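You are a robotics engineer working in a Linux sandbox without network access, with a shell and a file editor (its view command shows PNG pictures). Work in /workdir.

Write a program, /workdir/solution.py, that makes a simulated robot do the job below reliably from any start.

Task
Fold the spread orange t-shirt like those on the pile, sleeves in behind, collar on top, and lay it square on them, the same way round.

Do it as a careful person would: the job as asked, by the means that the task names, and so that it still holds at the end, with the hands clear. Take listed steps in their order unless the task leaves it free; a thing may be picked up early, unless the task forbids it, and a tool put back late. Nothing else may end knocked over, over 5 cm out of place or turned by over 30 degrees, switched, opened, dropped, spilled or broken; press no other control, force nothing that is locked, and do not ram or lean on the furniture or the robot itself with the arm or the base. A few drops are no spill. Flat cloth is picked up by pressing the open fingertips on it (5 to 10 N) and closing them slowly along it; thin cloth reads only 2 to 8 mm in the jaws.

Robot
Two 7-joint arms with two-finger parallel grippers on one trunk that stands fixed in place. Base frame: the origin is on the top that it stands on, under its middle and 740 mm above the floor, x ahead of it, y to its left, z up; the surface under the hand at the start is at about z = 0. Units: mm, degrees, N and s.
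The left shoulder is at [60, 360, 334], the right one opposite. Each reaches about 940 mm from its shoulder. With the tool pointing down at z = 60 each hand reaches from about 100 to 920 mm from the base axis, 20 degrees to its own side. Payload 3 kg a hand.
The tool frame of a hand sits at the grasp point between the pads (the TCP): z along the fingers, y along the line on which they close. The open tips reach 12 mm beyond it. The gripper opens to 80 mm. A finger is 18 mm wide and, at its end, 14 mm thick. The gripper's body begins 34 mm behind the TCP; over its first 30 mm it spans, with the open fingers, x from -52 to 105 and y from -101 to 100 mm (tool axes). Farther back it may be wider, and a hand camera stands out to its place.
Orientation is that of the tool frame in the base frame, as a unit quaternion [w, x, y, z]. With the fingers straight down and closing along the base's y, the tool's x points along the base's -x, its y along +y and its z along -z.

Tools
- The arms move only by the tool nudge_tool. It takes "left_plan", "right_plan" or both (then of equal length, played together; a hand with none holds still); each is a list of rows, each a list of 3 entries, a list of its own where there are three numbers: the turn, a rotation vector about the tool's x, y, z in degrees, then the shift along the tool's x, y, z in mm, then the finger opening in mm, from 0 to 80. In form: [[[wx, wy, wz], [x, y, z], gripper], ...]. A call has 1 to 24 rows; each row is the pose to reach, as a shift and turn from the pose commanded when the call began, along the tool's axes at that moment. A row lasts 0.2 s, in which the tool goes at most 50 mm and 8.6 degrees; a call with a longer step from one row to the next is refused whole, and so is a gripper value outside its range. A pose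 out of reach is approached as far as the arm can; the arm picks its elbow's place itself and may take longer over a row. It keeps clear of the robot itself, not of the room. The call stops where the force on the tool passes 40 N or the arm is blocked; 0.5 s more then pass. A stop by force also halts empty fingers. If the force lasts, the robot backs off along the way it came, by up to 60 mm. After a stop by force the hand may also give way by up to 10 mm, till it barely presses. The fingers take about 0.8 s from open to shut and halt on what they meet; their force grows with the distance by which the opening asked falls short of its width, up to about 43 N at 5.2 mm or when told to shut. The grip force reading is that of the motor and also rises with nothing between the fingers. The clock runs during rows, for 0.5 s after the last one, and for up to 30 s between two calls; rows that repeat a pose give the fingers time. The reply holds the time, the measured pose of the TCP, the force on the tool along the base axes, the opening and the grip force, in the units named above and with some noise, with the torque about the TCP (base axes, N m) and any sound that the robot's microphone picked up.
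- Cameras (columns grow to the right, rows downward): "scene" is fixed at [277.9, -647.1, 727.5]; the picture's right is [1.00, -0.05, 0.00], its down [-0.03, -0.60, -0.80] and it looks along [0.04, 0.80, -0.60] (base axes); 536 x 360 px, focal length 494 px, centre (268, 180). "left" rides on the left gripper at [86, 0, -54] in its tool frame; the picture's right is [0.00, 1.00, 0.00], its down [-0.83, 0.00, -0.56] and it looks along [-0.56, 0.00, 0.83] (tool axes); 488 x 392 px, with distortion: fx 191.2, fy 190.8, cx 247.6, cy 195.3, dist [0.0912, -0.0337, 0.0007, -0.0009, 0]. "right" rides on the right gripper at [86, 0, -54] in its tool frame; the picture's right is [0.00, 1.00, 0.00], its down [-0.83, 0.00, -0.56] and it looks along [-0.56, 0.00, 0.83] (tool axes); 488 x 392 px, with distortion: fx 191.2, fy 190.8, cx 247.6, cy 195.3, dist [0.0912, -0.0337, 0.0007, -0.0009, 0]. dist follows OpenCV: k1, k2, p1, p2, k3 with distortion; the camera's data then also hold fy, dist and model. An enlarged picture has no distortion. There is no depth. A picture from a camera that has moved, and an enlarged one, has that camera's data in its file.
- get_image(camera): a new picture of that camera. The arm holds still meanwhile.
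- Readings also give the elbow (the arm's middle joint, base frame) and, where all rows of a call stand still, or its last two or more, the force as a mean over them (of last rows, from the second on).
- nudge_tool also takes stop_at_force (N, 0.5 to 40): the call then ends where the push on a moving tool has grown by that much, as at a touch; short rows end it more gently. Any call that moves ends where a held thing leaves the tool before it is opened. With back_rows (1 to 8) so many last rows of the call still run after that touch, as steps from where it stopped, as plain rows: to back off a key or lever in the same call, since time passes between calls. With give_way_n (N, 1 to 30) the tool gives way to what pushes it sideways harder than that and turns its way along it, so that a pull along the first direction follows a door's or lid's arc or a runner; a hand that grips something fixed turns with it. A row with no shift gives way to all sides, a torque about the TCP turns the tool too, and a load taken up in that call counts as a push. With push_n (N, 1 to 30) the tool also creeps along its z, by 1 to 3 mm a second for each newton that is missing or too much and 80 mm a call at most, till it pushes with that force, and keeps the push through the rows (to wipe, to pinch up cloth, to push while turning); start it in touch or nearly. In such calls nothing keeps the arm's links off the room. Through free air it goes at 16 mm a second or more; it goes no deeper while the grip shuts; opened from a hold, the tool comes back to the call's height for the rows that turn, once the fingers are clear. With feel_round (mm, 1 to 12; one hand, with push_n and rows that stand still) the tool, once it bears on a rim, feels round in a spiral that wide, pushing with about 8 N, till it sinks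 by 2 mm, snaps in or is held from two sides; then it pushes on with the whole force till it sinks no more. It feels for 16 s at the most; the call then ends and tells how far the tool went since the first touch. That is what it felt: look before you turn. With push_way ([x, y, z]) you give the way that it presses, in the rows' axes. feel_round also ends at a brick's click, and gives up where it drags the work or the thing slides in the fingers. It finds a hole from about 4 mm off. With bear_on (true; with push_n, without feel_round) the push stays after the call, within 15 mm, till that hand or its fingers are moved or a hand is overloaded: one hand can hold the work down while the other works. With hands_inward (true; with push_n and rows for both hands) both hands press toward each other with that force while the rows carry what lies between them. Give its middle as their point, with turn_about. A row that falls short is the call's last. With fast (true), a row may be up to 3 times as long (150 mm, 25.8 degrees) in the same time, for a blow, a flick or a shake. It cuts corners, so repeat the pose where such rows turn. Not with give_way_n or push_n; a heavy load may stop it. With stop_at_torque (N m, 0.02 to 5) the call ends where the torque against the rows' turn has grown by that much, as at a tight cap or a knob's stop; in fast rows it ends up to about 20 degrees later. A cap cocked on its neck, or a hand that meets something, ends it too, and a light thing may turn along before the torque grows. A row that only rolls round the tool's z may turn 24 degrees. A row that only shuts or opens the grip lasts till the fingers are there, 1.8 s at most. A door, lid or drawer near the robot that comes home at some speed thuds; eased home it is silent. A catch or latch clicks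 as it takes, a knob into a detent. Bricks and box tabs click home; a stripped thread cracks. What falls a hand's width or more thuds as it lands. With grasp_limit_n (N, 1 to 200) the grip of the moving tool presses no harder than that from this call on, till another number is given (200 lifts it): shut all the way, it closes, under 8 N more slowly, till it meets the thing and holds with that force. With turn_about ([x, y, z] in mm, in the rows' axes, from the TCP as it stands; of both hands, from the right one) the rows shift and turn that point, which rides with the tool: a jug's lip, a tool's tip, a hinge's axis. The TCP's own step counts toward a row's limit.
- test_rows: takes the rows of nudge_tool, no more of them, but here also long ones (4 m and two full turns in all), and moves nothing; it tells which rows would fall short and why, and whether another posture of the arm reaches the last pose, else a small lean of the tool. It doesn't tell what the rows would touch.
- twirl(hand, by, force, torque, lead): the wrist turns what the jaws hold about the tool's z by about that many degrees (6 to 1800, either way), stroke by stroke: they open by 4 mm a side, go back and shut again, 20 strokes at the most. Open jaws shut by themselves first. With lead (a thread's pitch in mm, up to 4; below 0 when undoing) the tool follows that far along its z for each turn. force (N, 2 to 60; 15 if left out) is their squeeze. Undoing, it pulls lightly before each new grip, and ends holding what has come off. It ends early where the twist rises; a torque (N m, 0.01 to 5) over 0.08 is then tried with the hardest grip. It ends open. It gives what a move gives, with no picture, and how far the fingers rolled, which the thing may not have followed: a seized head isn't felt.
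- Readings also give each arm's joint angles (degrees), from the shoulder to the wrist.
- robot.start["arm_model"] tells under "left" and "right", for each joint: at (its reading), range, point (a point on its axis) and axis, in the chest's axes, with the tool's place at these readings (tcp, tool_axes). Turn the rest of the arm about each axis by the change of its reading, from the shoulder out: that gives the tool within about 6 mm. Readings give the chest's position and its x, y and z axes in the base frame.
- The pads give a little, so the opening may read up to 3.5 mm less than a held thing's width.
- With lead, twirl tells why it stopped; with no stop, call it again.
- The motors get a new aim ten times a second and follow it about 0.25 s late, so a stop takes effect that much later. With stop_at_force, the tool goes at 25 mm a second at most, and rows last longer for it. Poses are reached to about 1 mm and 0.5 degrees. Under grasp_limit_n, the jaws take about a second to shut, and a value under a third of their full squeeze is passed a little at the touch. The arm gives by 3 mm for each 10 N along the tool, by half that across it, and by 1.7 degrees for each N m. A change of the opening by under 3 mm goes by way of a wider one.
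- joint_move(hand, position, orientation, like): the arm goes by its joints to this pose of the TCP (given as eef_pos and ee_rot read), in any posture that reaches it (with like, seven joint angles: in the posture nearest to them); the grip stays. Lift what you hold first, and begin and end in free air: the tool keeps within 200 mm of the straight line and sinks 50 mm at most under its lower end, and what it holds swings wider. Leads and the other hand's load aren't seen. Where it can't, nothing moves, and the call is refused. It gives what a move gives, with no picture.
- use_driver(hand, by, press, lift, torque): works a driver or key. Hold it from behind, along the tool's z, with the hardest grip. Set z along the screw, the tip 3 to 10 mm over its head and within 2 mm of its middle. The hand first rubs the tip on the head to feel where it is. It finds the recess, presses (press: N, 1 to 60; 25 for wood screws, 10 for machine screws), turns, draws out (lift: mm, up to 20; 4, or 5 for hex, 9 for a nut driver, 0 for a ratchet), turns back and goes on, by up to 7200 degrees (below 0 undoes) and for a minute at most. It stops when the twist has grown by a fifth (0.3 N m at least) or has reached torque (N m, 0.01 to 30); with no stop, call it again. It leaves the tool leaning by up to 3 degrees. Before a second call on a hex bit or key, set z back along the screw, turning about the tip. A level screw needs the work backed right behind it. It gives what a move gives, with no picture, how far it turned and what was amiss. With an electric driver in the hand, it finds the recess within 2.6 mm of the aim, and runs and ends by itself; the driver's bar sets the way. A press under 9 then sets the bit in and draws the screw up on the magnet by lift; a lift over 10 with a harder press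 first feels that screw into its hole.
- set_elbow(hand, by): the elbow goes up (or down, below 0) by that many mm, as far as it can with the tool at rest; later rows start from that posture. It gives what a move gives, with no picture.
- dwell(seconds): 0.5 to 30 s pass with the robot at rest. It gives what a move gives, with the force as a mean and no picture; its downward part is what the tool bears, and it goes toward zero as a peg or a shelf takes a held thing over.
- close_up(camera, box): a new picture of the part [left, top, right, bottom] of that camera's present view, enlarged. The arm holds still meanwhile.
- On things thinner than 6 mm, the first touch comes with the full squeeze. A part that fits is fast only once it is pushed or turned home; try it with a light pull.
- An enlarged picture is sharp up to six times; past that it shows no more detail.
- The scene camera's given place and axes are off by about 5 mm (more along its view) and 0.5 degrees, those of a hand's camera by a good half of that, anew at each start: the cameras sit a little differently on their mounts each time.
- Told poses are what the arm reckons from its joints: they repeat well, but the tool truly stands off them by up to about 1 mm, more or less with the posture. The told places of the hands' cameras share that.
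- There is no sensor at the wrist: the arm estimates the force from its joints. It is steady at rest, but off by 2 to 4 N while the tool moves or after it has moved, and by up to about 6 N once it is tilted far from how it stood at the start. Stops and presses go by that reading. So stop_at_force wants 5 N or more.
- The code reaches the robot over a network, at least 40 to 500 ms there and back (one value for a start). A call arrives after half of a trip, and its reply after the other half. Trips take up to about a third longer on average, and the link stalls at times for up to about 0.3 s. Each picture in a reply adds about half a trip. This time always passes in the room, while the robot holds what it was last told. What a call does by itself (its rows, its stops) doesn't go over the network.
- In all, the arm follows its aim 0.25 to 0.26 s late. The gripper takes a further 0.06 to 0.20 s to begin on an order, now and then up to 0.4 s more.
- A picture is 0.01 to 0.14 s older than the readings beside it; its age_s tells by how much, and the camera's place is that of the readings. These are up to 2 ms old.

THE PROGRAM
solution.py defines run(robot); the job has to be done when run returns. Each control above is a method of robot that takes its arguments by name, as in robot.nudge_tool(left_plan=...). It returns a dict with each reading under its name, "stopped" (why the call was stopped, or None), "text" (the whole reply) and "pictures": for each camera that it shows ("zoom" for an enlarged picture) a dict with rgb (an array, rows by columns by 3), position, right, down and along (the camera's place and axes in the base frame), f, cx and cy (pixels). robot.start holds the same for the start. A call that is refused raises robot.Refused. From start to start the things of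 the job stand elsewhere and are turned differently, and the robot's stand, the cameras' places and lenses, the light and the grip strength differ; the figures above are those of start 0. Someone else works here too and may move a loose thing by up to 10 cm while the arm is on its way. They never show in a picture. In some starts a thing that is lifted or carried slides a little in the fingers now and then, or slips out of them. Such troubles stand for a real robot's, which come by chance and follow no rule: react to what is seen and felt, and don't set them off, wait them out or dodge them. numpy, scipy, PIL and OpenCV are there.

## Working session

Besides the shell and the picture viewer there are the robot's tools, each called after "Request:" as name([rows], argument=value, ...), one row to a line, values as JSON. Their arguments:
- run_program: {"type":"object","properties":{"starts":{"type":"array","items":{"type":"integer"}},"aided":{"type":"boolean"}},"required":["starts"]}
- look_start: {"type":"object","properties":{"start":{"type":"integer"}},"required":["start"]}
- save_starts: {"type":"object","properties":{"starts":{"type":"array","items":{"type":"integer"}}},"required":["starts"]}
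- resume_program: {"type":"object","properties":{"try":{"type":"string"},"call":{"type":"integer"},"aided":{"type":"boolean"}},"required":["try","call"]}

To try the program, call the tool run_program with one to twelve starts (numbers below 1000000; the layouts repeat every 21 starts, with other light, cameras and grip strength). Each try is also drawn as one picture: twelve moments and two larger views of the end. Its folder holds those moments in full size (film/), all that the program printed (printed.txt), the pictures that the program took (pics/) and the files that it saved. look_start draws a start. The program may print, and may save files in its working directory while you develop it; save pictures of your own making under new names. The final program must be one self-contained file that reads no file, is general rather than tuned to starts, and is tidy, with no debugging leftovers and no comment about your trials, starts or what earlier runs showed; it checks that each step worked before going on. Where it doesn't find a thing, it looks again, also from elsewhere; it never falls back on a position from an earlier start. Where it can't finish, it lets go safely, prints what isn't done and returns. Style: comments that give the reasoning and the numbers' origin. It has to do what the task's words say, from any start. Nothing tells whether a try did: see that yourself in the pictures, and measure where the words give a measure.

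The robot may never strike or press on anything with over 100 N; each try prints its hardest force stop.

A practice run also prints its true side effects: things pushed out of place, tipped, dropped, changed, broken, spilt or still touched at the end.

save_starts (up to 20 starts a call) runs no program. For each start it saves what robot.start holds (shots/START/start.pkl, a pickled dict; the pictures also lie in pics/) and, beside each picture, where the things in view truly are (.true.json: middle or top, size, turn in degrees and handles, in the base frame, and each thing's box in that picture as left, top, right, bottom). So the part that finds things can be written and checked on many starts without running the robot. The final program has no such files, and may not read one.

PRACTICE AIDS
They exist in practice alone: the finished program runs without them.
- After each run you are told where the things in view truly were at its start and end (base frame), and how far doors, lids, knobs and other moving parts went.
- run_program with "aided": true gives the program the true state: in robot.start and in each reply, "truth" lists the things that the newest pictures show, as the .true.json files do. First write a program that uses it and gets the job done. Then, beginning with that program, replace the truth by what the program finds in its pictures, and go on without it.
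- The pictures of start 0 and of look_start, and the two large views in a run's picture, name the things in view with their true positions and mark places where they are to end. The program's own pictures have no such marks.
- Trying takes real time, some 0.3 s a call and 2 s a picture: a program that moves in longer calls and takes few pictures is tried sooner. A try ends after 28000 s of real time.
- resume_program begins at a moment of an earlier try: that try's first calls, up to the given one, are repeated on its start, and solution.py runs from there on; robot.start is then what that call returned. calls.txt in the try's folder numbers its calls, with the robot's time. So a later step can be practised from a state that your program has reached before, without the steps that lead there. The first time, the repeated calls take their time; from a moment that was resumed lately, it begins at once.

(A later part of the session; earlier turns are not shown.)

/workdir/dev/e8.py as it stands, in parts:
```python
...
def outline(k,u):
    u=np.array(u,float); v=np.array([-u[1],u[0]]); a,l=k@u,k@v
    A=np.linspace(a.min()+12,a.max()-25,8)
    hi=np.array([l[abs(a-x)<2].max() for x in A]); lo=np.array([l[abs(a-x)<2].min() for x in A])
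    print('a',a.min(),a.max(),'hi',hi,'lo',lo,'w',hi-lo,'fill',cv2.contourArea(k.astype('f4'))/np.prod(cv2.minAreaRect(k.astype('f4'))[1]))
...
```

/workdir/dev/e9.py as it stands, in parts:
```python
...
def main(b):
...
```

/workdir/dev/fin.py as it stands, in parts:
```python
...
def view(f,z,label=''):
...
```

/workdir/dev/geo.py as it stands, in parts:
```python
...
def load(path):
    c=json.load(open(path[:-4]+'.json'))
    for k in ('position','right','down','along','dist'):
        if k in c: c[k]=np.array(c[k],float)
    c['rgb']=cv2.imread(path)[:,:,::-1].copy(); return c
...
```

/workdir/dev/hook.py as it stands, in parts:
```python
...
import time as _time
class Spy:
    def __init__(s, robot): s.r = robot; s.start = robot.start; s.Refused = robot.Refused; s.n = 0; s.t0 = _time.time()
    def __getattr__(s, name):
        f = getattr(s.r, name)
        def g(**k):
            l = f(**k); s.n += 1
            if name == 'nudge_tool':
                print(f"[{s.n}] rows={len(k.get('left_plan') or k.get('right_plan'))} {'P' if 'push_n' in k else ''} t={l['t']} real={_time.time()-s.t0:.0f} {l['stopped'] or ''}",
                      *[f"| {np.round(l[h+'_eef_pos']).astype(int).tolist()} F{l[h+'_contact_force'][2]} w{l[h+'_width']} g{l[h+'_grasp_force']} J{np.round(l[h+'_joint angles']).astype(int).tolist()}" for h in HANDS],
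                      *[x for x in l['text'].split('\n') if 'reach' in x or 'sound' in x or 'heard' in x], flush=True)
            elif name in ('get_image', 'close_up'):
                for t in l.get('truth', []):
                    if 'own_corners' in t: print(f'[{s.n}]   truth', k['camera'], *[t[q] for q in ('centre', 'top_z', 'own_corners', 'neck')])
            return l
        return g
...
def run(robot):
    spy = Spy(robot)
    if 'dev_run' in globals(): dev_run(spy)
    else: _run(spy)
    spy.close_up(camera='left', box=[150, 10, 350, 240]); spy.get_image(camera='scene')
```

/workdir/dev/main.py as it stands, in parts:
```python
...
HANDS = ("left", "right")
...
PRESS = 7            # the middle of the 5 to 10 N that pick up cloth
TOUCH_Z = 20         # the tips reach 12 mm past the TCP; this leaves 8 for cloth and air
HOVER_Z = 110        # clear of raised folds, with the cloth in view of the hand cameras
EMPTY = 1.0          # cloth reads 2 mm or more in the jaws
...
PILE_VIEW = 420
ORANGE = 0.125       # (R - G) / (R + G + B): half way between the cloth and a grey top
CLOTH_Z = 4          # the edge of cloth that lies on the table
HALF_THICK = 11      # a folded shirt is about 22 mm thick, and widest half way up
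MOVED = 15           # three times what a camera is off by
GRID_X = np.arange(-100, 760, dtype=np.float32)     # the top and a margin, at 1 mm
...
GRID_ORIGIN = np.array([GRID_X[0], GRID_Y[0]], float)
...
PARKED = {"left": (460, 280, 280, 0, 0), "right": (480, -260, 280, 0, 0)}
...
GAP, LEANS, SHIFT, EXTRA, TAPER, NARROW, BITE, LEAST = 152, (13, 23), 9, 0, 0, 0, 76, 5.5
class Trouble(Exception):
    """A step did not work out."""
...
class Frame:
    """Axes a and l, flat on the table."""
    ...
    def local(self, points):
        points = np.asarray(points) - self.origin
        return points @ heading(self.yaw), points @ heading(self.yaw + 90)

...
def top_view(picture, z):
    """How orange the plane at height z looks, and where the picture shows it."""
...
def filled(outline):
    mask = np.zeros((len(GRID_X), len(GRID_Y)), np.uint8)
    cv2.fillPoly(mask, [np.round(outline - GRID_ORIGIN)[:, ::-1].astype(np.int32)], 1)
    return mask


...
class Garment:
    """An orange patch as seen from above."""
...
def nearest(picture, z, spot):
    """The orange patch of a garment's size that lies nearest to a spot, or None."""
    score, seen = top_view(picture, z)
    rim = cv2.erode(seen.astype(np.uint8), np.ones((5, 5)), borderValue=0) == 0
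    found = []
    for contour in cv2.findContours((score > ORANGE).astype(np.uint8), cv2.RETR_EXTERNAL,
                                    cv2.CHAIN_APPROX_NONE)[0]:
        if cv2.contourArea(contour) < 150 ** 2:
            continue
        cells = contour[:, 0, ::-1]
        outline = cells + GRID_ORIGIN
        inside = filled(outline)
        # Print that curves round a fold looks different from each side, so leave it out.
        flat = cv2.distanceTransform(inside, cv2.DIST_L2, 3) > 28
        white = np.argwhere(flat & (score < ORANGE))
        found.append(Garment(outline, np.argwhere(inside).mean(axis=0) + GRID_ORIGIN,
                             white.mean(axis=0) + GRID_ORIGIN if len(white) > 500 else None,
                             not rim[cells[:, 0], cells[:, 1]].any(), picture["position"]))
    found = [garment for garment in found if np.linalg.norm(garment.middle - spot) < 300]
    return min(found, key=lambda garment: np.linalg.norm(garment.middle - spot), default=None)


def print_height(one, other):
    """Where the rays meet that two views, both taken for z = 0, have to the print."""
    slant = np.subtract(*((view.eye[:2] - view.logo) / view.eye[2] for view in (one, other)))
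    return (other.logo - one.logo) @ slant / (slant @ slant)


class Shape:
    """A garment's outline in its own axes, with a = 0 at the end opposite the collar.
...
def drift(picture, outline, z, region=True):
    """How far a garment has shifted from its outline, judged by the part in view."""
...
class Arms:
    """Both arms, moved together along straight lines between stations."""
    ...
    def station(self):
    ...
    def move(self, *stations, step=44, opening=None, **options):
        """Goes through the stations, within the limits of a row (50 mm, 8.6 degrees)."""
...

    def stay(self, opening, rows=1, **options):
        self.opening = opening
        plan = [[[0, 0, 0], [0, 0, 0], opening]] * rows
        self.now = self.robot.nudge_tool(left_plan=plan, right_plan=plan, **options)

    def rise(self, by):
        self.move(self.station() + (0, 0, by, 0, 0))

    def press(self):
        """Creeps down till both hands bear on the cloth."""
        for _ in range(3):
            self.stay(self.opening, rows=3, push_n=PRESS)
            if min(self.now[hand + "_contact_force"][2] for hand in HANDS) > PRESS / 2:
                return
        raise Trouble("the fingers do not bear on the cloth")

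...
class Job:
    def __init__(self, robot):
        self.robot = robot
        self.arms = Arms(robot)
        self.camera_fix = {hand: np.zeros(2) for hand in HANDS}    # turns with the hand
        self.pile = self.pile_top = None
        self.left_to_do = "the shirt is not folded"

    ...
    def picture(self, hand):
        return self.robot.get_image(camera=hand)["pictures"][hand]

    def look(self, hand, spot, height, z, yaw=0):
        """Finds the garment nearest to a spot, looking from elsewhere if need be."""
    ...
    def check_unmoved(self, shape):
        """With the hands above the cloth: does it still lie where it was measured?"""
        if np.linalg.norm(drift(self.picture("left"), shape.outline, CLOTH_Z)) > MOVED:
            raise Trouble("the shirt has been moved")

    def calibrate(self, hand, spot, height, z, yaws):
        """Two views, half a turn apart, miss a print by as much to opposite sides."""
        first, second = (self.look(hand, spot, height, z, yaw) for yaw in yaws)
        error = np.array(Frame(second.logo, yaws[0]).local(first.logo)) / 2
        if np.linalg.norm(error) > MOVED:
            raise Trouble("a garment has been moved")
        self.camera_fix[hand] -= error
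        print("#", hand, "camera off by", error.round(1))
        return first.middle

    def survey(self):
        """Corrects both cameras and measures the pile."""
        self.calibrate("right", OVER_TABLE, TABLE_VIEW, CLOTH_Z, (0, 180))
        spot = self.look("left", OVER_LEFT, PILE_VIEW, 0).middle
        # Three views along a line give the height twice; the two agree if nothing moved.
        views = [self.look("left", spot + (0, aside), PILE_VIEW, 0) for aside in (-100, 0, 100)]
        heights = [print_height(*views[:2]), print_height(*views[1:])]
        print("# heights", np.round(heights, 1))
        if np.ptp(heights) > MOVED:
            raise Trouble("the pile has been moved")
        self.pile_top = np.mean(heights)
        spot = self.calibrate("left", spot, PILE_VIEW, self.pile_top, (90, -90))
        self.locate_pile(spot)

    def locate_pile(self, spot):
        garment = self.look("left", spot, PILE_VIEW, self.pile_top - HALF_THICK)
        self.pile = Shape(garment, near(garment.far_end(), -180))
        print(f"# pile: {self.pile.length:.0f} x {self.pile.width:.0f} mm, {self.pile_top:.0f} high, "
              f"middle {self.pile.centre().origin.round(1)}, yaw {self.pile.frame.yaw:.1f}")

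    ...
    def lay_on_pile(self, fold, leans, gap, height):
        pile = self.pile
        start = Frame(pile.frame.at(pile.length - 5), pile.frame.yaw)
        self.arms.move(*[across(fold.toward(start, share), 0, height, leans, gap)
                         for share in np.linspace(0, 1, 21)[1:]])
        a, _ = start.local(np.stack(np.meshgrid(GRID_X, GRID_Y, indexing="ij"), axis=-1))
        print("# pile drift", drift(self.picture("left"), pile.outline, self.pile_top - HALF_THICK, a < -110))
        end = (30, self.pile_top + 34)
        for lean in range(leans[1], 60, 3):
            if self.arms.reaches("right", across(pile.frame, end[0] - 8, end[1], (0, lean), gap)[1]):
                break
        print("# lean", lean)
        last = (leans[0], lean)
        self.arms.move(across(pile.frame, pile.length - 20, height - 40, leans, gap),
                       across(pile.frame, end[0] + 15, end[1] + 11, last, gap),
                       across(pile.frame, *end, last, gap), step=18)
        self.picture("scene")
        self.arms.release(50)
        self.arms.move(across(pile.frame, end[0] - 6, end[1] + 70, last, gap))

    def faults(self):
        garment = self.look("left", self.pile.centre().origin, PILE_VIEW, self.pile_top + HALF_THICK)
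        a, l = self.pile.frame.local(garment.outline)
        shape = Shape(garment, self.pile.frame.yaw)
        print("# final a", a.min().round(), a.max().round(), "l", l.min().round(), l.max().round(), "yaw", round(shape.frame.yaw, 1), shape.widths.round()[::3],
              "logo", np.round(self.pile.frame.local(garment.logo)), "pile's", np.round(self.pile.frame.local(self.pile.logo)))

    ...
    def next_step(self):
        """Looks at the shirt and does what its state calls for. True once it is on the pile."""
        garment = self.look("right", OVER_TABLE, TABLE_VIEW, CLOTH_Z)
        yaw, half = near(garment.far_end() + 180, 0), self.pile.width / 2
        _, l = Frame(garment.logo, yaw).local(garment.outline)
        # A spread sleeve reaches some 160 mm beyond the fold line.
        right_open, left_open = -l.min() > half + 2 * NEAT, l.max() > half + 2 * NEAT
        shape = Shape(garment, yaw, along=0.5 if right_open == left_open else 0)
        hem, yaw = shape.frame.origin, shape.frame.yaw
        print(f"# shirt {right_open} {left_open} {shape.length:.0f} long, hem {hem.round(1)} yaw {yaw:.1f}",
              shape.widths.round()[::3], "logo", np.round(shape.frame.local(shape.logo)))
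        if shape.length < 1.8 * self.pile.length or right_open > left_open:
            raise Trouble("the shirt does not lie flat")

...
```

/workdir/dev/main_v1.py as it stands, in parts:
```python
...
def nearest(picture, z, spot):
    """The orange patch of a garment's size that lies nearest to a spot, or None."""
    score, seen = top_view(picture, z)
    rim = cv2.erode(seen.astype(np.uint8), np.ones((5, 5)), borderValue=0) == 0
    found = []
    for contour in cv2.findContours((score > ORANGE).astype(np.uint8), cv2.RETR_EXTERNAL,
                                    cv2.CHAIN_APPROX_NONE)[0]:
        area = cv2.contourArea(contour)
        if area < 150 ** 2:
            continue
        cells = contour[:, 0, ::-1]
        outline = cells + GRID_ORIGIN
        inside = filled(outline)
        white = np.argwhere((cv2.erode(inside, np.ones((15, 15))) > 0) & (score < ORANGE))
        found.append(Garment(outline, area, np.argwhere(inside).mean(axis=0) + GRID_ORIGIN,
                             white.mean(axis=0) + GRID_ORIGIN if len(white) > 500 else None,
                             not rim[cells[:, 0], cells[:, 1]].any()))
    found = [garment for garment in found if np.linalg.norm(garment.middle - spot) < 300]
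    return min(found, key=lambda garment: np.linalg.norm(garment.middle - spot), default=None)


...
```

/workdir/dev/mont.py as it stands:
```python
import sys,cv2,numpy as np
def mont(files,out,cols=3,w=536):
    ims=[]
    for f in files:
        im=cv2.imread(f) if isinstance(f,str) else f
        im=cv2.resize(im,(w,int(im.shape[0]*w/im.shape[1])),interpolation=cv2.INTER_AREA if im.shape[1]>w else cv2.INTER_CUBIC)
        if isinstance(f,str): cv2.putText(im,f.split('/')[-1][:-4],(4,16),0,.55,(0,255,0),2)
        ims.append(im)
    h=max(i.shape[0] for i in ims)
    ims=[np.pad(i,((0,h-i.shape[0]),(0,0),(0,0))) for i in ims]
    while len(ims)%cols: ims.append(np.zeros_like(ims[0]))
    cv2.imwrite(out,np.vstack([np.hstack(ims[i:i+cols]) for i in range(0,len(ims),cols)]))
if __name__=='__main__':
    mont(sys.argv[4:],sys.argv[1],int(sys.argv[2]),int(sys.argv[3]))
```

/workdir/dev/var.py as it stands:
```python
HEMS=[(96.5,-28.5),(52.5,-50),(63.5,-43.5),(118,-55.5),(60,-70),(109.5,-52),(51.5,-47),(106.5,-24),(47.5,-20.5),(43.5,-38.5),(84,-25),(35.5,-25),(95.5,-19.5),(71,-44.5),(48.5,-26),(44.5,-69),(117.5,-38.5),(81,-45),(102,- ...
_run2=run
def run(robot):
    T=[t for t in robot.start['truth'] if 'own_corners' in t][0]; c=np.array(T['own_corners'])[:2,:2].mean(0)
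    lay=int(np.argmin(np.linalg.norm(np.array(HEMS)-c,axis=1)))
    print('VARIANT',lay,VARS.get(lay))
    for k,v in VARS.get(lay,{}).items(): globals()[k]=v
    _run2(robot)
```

View /workdir/dev/m.png

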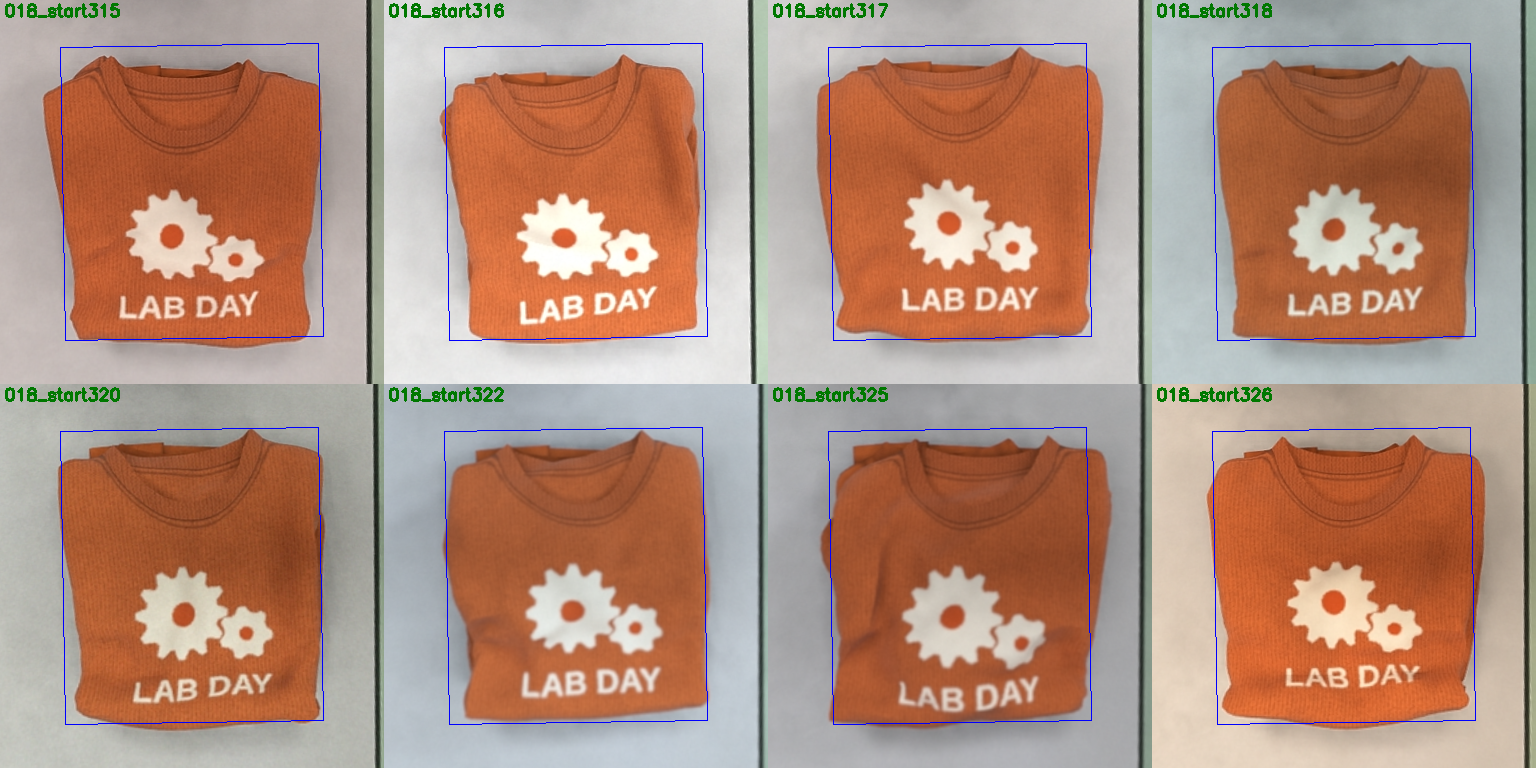

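```bash
cd /workdir; grep -B3 -h Setback runs/018_start315/printed.txt | cut -c1-200; ls runs/018_start319/pics | grep png | tr '\n' ' '; ls runs/018_start324/pics | grep png | tr '\n' ' '; python3 - <<'E'
import sys,glob; sys.path.insert(0,'dev')
import geo,numpy as np,cv2
from mont import mont
from main import *
ims=[]
f=[f for f in sorted(glob.glob('runs/018_start319/pics/*left.png'))][-1]
p=geo.load(f); ims.append(f)
sc,seen=top_view(p,4); v=np.dstack([seen*80,(sc>ORANGE)*255,seen*80]).astype(np.uint8); ims.append(v[200:860,150:950][::-1,::-1].copy())
ims.append(sorted(glob.glob('runs/018_start319/pics/*right.png'))[-1])
for f in sorted(glob.glob('runs/018_start324/pics/*left.png'))[2:5]:
    p=geo.load(f); g=nearest(p,0,(440,440)); print(f,g.logo,g.eye)
    sc,seen=top_view(p,0); fl=cv2.distanceTransform(filled(g.outline),cv2.DIST_L2,3)>28
    v=np.dstack([fl*200,np.clip(sc*600,0,255),(sc<ORANGE)*fl*255]).astype(np.uint8); ims.append(v[380:700,780:1160].copy())
mont(ims,'dev/m.png',3,480)
E
```

```text
[63] rows=14  t=115.6 real=1098  | [463, 291, 284] F1.1 w75.9 g0.1 J[-45, -33, 53, 146, 30, 61, -14] | [525, -36, 298] F-0.2 w75.6 g0.0 J[14, 6, 21, 117, -2, 58, -66]
[64] rows=14  t=119.2 real=1102  | [342, -23, 130] F0.4 w75.9 g0.0 J[-40, -46, 104, 142, 62, 37, 17] | [494, -21, 130] F0.6 w75.6 g0.0 J[8, 29, 28, 112, 0, 61, -145]
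[65]   truth left [419.0, -25.0, 7.0] 27.0 [[452.0, 233.0, 2.0], [380.0, 231.0, 2.0], [386.0, -151.0, 10.0], [417.0, -136.0, 13.0]] [423.0, -243.0, 3.0]
Setback: the shirt has been moved.
000_left.png 000_right.png 000_scene.png 002_right.png 005_right.png 008_left.png 010_left.png 012_left.png 014_left.png 017_left.png 020_left.png 022_left.png 025_right.png 027_left.png 035_right.png 037_left.png 050_right.png 053_left.png 065_right.png 069_left.png 076_right.png 079_left.png 083_left.png 088_right.png 090_left.png 094_left.png 098_right.png 101_left.png 104_left.png 109_right.png 112_left.png 115_left.png 120_right.png 122_left.png 126_left.png 130_right.png 132_left.png 136_left.png 140_right.png 143_left.png 146_left.png 151_right.png 153_left.png 156_left.png 161_right.png 163_left.png 166_left.png 169_zoom.png 170_scene.png 000_left.png 000_right.png 000_scene.png 002_right.png 005_right.png 008_left.png 010_left.png 012_left.png 015_left.png 017_left.png 020_left.png 022_left.png 025_right.png 027_left.png 035_right.png 037_left.png 050_right.png 052_left.png 065_right.png 069_left.png 076_right.png 079_left.png 083_left.png 092_left.png 101_zoom.png 102_scene.png runs/018_start324/pics/010_left.png [475.93446089 440.16032417] [437.2 345.1 419.9]
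runs/018_start324/pics/012_left.png [476.05118317 432.81998247] [436.1 446.5 419.8]
runs/018_start324/pics/015_left.png [479.29295952 429.03858875] [436.3 544.  420.9]
```

View /workdir/dev/m.png

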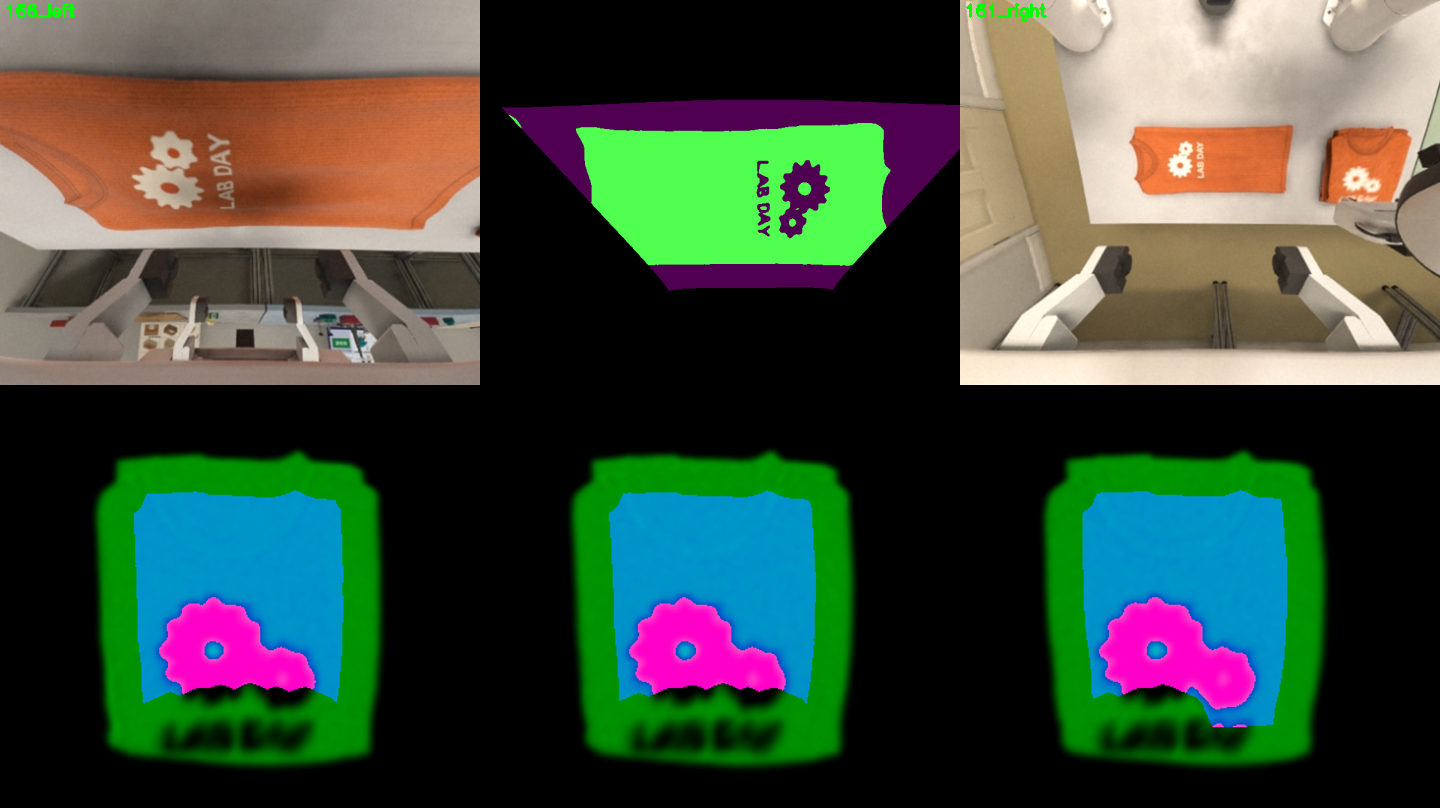

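```bash
cd /workdir; cat > dev/t3.py <<'E'
import sys,glob,re; sys.path.insert(0,'dev')
import geo,numpy as np,cv2
from main import *
def hullmid(g):
    m=cv2.moments(cv2.convexHull(g.outline.astype(np.float32))); return np.array([m['m10'],m['m01']])/m['m00']
for d in sorted(glob.glob('runs/018*')):
    L=sorted(glob.glob(d+'/pics/*left.png'))
    P=[geo.load(f) for f in L[2:5]]; G=[nearest(p,0,(440,440)) for p in P]
    for g in G: g.logo=hullmid(g)
    h=print_height(G[0],G[2]); g=nearest(P[1],h,(440,440)); s=Shape(g,-180)
    out=f'{d[-3:]} h {print_height(G[0],G[1]):.0f} {print_height(G[1],G[2]):.0f} -> {h:.1f} size {s.length:.0f} {s.width:.0f} {np.ptp(s.l):.0f} |'
    allp=sorted(glob.glob(d+'/pics/*right.png')+L,key=lambda f:f.split('/')[-1])
    last=None;n=0
    for f in allp[2:]:
        p=geo.load(f)
        if 'right' in f: last=nearest(p,4,(340,-30))
        elif p['position'][2]<230 and n<5:
            n+=1; out+=' '+'/'.join(f'{np.linalg.norm(drift(p,last.outline,z)):.0f}' for z in (4,8,12))
    print(out)
E
python3 dev/t3.py
```

```text
315 h 24 30 -> 26.6 size 237 207 211 | 6/8/13 10/12/15 8/10/12 9/8/9 12/6/9
316 h 16 22 -> 18.9 size 236 205 210 | 2/2/4 10/12/14 4/2/0 11/10/6 10/7/20
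317 h 27 33 -> 30.2 size 235 205 209 | 4/4/6 0/4/6 0/0/2 4/4/4 17/10/8
318 h 24 30 -> 27.0 size 234 204 208 | 11/8/6 4/6/8 7/7/7 2/4/4 19/16/12
319 h 27 32 -> 29.5 size 236 206 211 | 4/2/2 2/0/3 0/3/4 4/3/2 21/16/10
320 h 31 37 -> 34.5 size 234 204 209 | 4/6/8 6/7/10 8/7/8 2/4/6 13/10/10
321 h 29 33 -> 31.0 size 233 204 208 | 2/2/4 2/2/4 2/2/3 4/2/3 22/15/7
322 h 30 34 -> 32.0 size 232 204 208 | 3/6/8 6/8/11 4/6/8 4/6/6 8/2/6
323 h 30 37 -> 33.7 size 234 205 209 | 4/4/4 4/6/9 3/6/6 0/4/6 19/12/6
324 h 19 26 -> 22.3 size 233 204 209 | 0/3/6 6/6/6 7/8/9 4/4/3 6/2/4
325 h 36 41 -> 38.3 size 233 205 209 | 4/3/3 8/4/3 2/2/4 2/2/2 12/3/2
326 h 25 29 -> 26.8 size 237 208 212 | 4/4/3 4/3/4 2/4/6 4/3/3 4/2/2
```

```bash
cd /workdir; for s in 315 316 317 318 319 320 321 322 323 324 325 326; do echo == $s $(grep -h VARIANT runs/018_start$s/printed.txt); grep -B1 -E "^# shirt False" runs/018_start$s/printed.txt | grep truth | head -2 | cut -c18-150 | sed 's/\.0//g'; done; for s in 106 118 122 128 131 135; do echo == $s;  grep -B1 -E "^(A|B) " runs/016_start$s/printed.txt | grep truth | head -2 | cut -c18-150| sed 's/\.0//g'; done
```

```text
== 315 VARIANT 0 {'TAPER': 10}
t [386, -22, 4] 17 [[126, 123, 2], [126, -88, 2], [507, 15, 1], [513, 217, 2]] [608, -57, 2]
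t [389, -44, 8] 29 [[128, -7, 2], [132, -83, 1], [514, -76, 14], [499, -46, 13]] [605, -38, 5]
== 316 VARIANT 1 {'TAPER': 16}
t [396, -31, 5] 20 [[135, 108, 2], [140, -96, 2], [504, -13, 1], [519, 206, 2]] [618, -65, 2]
t [395, -52, 7] 26 [[135, 2, 2], [142, -79, 1], [500, -5, 1], [514, -119, 5]] [616, -49, 2]
== 317 VARIANT 2 {'GAP': 134, 'LEANS': (17, 24)}
t [394, -34, 4] 19 [[134, 114, 2], [138, -92, 1], [526, -6, 1], [521, 205, 2]] [615, -69, 2]
t [399, -46, 6] 29 [[143, 9, 2], [146, -75, 1], [526, 7, 1], [525, -83, 5]] [618, -49, 2]
== 318 VARIANT 3 {'GAP': 134, 'LEANS': (17, 24), 'TAPER': 10}
t [386, -31, 4] 19 [[123, 107, 2], [130, -103, 2], [511, 12, 1], [508, 208, 2]] [608, -64, 2]
t [388, -45, 6] 22 [[128, -2, 2], [134, -84, 2], [510, 28, 1], [511, -105, 5]] [609, -45, 2]
== 319 VARIANT 4 {'GAP': 120, 'LEANS': (17, 24)}
t [394, -36, 4] 19 [[134, 111, 2], [138, -93, 2], [524, -7, 1], [519, 203, 2]] [615, -70, 2]
t [393, -48, 6] 21 [[135, 5, 2], [140, -77, 1], [521, 7, 1], [520, -92, 5]] [614, -51, 2]
== 320 VARIANT 5 {'GAP': 120, 'LEANS': (20, 24), 'TAPER': 10}
t [388, -30, 4] 20 [[127, 111, 2], [135, -110, 2], [513, 12, 1], [513, 208, 2]] [611, -65, 2]
t [388, -46, 6] 21 [[129, 8, 2], [136, -89, 2], [509, 25, 1], [513, -107, 5]] [610, -46, 2]
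== 321 VARIANT 6 {'GAP': 108, 'LEANS': (24, 24)}
t [394, -35, 4] 18 [[135, 113, 2], [136, -95, 2], [521, -6, 1], [522, 204, 2]] [617, -71, 2]
t [394, -47, 7] 26 [[139, -17, 2], [136, -86, 1], [520, 9, 1], [522, -93, 5]] [614, -50, 2]
== 322 VARIANT 7 {'EXTRA': 8, 'TAPER': 10}
t [388, -22, 4] 18 [[130, 125, 2], [129, -87, 2], [508, 17, 1], [518, 216, 2]] [610, -58, 2]
t [388, -39, 8] 25 [[132, -1, 2], [129, -78, 1], [506, -54, 13], [518, -78, 5]] [608, -43, 2]
== 323 VARIANT 8 {'GAP': 134, 'LEANS': (17, 24), 'EXTRA': 8, 'TAPER': 6}
t [390, -19, 4] 18 [[130, 124, 2], [132, -85, 1], [515, 22, 1], [516, 219, 2]] [612, -54, 2]
t [389, -34, 6] 22 [[133, 5, 2], [134, -67, 1], [511, 31, 1], [518, -76, 5]] [610, -39, 2]
== 324 VARIANT 9 {'TAPER': 10, 'NARROW': 4, 'BITE': 80}
t [390, -33, 4] 19 [[128, 106, 2], [134, -82, 1], [515, 8, 1], [513, 205, 2]] [612, -68, 2]
t [390, -51, 7] 22 [[126, -2, 2], [136, -73, 1], [514, -48, 11], [502, -121, 5]] [611, -45, 2]
== 325 VARIANT 10 {'LEANS': (20, 24), 'TAPER': 10}
t [390, -20, 4] 18 [[131, 125, 3], [133, -82, 1], [517, 17, 1], [518, 216, 2]] [612, -56, 2]
t [397, -46, 9] 33 [[146, -11, 2], [141, -72, 2], [513, 27, 1], [520, -70, 5]] [613, -40, 2]
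== 326 VARIANT 11 {'GAP': 168, 'TAPER': 10}
t [389, -22, 4] 18 [[130, 124, 2], [129, -86, 1], [510, 18, 1], [518, 215, 2]] [611, -58, 2]
t [391, -43, 8] 27 [[131, -3, 2], [133, -81, 2], [506, -80, 20], [512, -65, 8]] [609, -40, 2]
== 106
t [392, -37, 4] 24 [[128, 109, 2], [137, -101, 1], [517, -34, 1], [513, 209, 2]] [613, -64, 2]
t [393, -51, 7] 22 [[132, -12, 2], [140, -99, 1], [516, -15, 1], [517, -99, 5]] [612, -41, 2]
== 118
t [392, -35, 4] 20 [[133, 115, 3], [134, -96, 2], [521, -8, 1], [521, 205, 2]] [613, -69, 2]
t [391, -51, 6] 21 [[137, -16, 2], [134, -92, 1], [515, 2, 1], [524, -98, 5]] [612, -54, 2]
== 122
t [391, -39, 4] 18 [[130, 108, 2], [134, -104, 1], [518, -11, 1], [517, 203, 2]] [613, -69, 2]
t [394, -53, 7] 22 [[137, -21, 2], [138, -98, 1], [517, 1, 1], [521, -94, 5]] [614, -51, 2]
== 128
t [391, -37, 4] 24 [[128, 110, 2], [136, -102, 1], [522, -23, 1], [514, 209, 2]] [613, -65, 2]
t [392, -51, 6] 24 [[132, 3, 2], [139, -100, 1], [521, -10, 1], [516, -94, 5]] [612, -42, 2]
== 131
t [394, -36, 4] 28 [[134, 112, 2], [138, -108, 2], [523, -7, 1], [521, 205, 2]] [615, -69, 2]
t [396, -48, 7] 21 [[140, -15, 2], [142, -87, 1], [524, 4, 1], [521, -93, 5]] [616, -51, 2]
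== 135
t [395, -37, 4] 19 [[135, 109, 2], [139, -87, 1], [527, -7, 1], [522, 201, 2]] [617, -74, 2]
t [393, -49, 6] 22 [[136, 6, 2], [140, -74, 1], [522, 4, 1], [519, -93, 5]] [614, -56, 2]
```

```bash
cd /workdir; python3 - <<'E'
s=open('dev/main.py').read()
def rep(a,b,n=1):
    global s
    assert s.count(a)>=1,a
    s=s.replace(a,b)
rep('''        # Print that curves round a fold looks different from each side, so leave it out.
        flat = cv2.distanceTransform(inside, cv2.DIST_L2, 3) > 28
        white = np.argwhere(flat & (score < ORANGE))
        found.append(Garment(outline, np.argwhere(inside).mean(axis=0) + GRID_ORIGIN,
''','''        white = np.argwhere((cv2.erode(inside, np.ones((15, 15))) > 0) & (score < ORANGE))
        # Print that reaches a fold can notch the outline, but not its hull.
        hull = cv2.moments(cv2.convexHull(outline.astype(np.float32)))
        found.append(Garment(outline, np.array([hull["m10"], hull["m01"]]) / hull["m00"],
''')
rep('''def print_height(one, other):
    """Where the rays meet that two views, both taken for z = 0, have to the print."""
    slant = np.subtract(*((view.eye[:2] - view.logo) / view.eye[2] for view in (one, other)))
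    return (other.logo - one.logo) @ slant / (slant @ slant)
''','''def outline_height(one, other):
    """The height at which two views of a garment, both taken for z = 0, coincide."""
    slant = np.subtract(*((view.eye[:2] - view.middle) / view.eye[2] for view in (one, other)))
    return (other.middle - one.middle) @ slant / (slant @ slant)
''')
rep('''    def stay(self, opening, rows=1, **options):
        self.opening = opening
        plan = [[[0, 0, 0], [0, 0, 0], opening]] * rows
        self.now = self.robot.nudge_tool(left_plan=plan, right_plan=plan, **options)
''','''    def stay(self, opening, rows=1, hands=HANDS, **options):
        self.opening = opening
        plans = {hand + "_plan": [[[0, 0, 0], [0, 0, 0], opening]] * rows for hand in hands}
        self.now = self.robot.nudge_tool(**plans, **options)
''')
rep('''    def press(self):
        """Creeps down till both hands bear on the cloth."""
        for _ in range(3):
            self.stay(self.opening, rows=3, push_n=PRESS)
            if min(self.now[hand + "_contact_force"][2] for hand in HANDS) > PRESS / 2:
                return
''','''    def press(self, hands=HANDS, rows=3):
        """Creeps down till the hands bear on the cloth."""
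        for _ in range(4):
            self.stay(self.opening, rows, hands, push_n=PRESS)
            if min(self.now[hand + "_contact_force"][2] for hand in hands) > 0.6 * PRESS:
                return
''')
rep('''        if np.linalg.norm(drift(self.picture("left"), shape.outline, CLOTH_Z)) > MOVED:
            raise Trouble("the shirt has been moved")
''','''        shift = drift(self.picture("left"), shape.outline, 2 * CLOTH_Z)
        print("# drift", shift)
        # This view is slanted, so thick cloth can seem shifted. A shift that shows
        # again after the shirt was measured afresh is of that kind.
        known, self.seeming_shift = self.seeming_shift, np.zeros(2)
        if min(np.linalg.norm(shift), np.linalg.norm(shift - known)) > MOVED:
            self.seeming_shift = shift
            raise Trouble("the shirt seems to have been moved")
''')
rep('''        self.pile = self.pile_top = None
''','''        self.seeming_shift = np.zeros(2)
        self.pile = self.pile_rim = self.pile_top = None
''')
rep('''        """Two views, half a turn apart, miss a print by as much to opposite sides."""
        first, second = (self.look(hand, spot, height, z, yaw) for yaw in yaws)
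        error = np.array(Frame(second.logo, yaws[0]).local(first.logo)) / 2
''','''        """Two views, half a turn apart, miss a garment by as much to opposite sides."""
        first, second = (self.look(hand, spot, height, z, yaw).middle for yaw in yaws)
        error = np.array(Frame(second, yaws[0]).local(first)) / 2
''')
rep('''        return first.middle
''','''        return (first + second) / 2
''')
a=s.index('        # Three views along a line'); b=s.index('        self.pile = Shape(garment')
s=s[:a]+'''        # The outline is taken at the height that the camera itself finds for it, so that
        # the camera's error along its view does not scale the pile.
        self.pile_rim = outline_height(*(self.look("left", spot + (0, aside), PILE_VIEW, 0)
                                         for aside in (-100, 100)))
        if not 0 < self.pile_rim < 150:
            raise Trouble("the pile has been moved")
        spot = self.calibrate("left", spot, PILE_VIEW, self.pile_rim, (90, -90))
        # That error is too much for laying the shirt down, so a light touch finds the top.
        self.arms.move([(*spot, self.pile_rim + 60, 0, 0), PARKED["right"]])
        self.arms.press(hands=["left"], rows=8)
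        self.pile_top = self.arms.station()[0, 2] - TIPS
        self.arms.rise(60)
        print(f"# rim {self.pile_rim:.1f} top {self.pile_top:.1f}")
        if abs(self.pile_top - HALF_THICK - self.pile_rim) > 2 * MOVED:
            raise Trouble("the pile has been moved")
        self.locate_pile(spot)

    def locate_pile(self, spot):
        garment = self.look("left", spot, PILE_VIEW, self.pile_rim)
'''+s[b:]
rep('''TOUCH_Z = 20         # the tips reach 12 mm past the TCP; this leaves 8 for cloth and air
''','''TIPS = 12            # how far the fingertips reach past the TCP
TOUCH_Z = TIPS + 8   # leaves room for the cloth and a little air
''')
rep('MOVED = 15           # three times what a camera is off by','MOVED = 18           # three times what a camera is off by')
rep('''pile.outline, self.pile_top - HALF_THICK, a < -110))
        end = (30, self.pile_top + 34)''','''pile.outline, self.pile_rim, a < -110))
        end = (34, self.pile_top + 31)''')
rep('PILE_VIEW, self.pile_top + HALF_THICK)','PILE_VIEW, self.pile_rim + 2 * HALF_THICK)')
rep('''        self.picture("scene")
''','')
rep('self.pile.width / 2','np.ptp(self.pile.l) / 2')
rep('''        # A spread sleeve''','''        # A spread sleeve''')
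open('dev/main.py','w').write(s)

h=open('dev/hook.py').read()
h=h.replace('''class Spy:''','''import builtins as _b
def print(*a,**k):
    with open('log.txt','a') as f: _b.print(*a,file=f)
    if str(a[0]).startswith(('Setback','Not done','VARIANT','# final')): _b.print(*a)
class Spy:''')
h=h[:h.index("    spy.close_up(")]+'''    spy.close_up(camera='left', box=[150, 10, 350, 240])
    try:
        A=Arms(spy); A.stay(80); l=A.station()[0]
        A.move([l,(437,120,200,90,-20)],[l,(437,235,112,90,-33)]); spy.close_up(camera='right', box=[114, 130, 374, 290])
    except Exception as e: print('side view failed',e)
'''
open('dev/hook.py','w').write(h)
E
cat dev/main.py dev/hook.py dev/var.py > solution.py
cat >> solution.py <<'E'
G96=dict(GAP=96,LEANS=(28,28)); G108=dict(GAP=108,LEANS=(24,24)); G120=dict(GAP=120,LEANS=(20,24))
VARS={12:dict(G96,TAPER=3),13:dict(G96,TAPER=7),14:dict(G108,TAPER=3),15:dict(G108,TAPER=7),16:dict(G120,TAPER=5),17:dict(G120,TAPER=8),
18:dict(G108,TAPER=5,EXTRA=5),19:dict(G120,TAPER=5,EXTRA=6),20:dict(G108,TAPER=7),0:dict(G120,TAPER=8),1:dict(GAP=134,LEANS=(17,24),TAPER=7,EXTRA=8),2:dict(G108,TAPER=5,SHIFT=14,BITE=80)}
E
python3 -c "import solution"
```

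```text
(no output)
```

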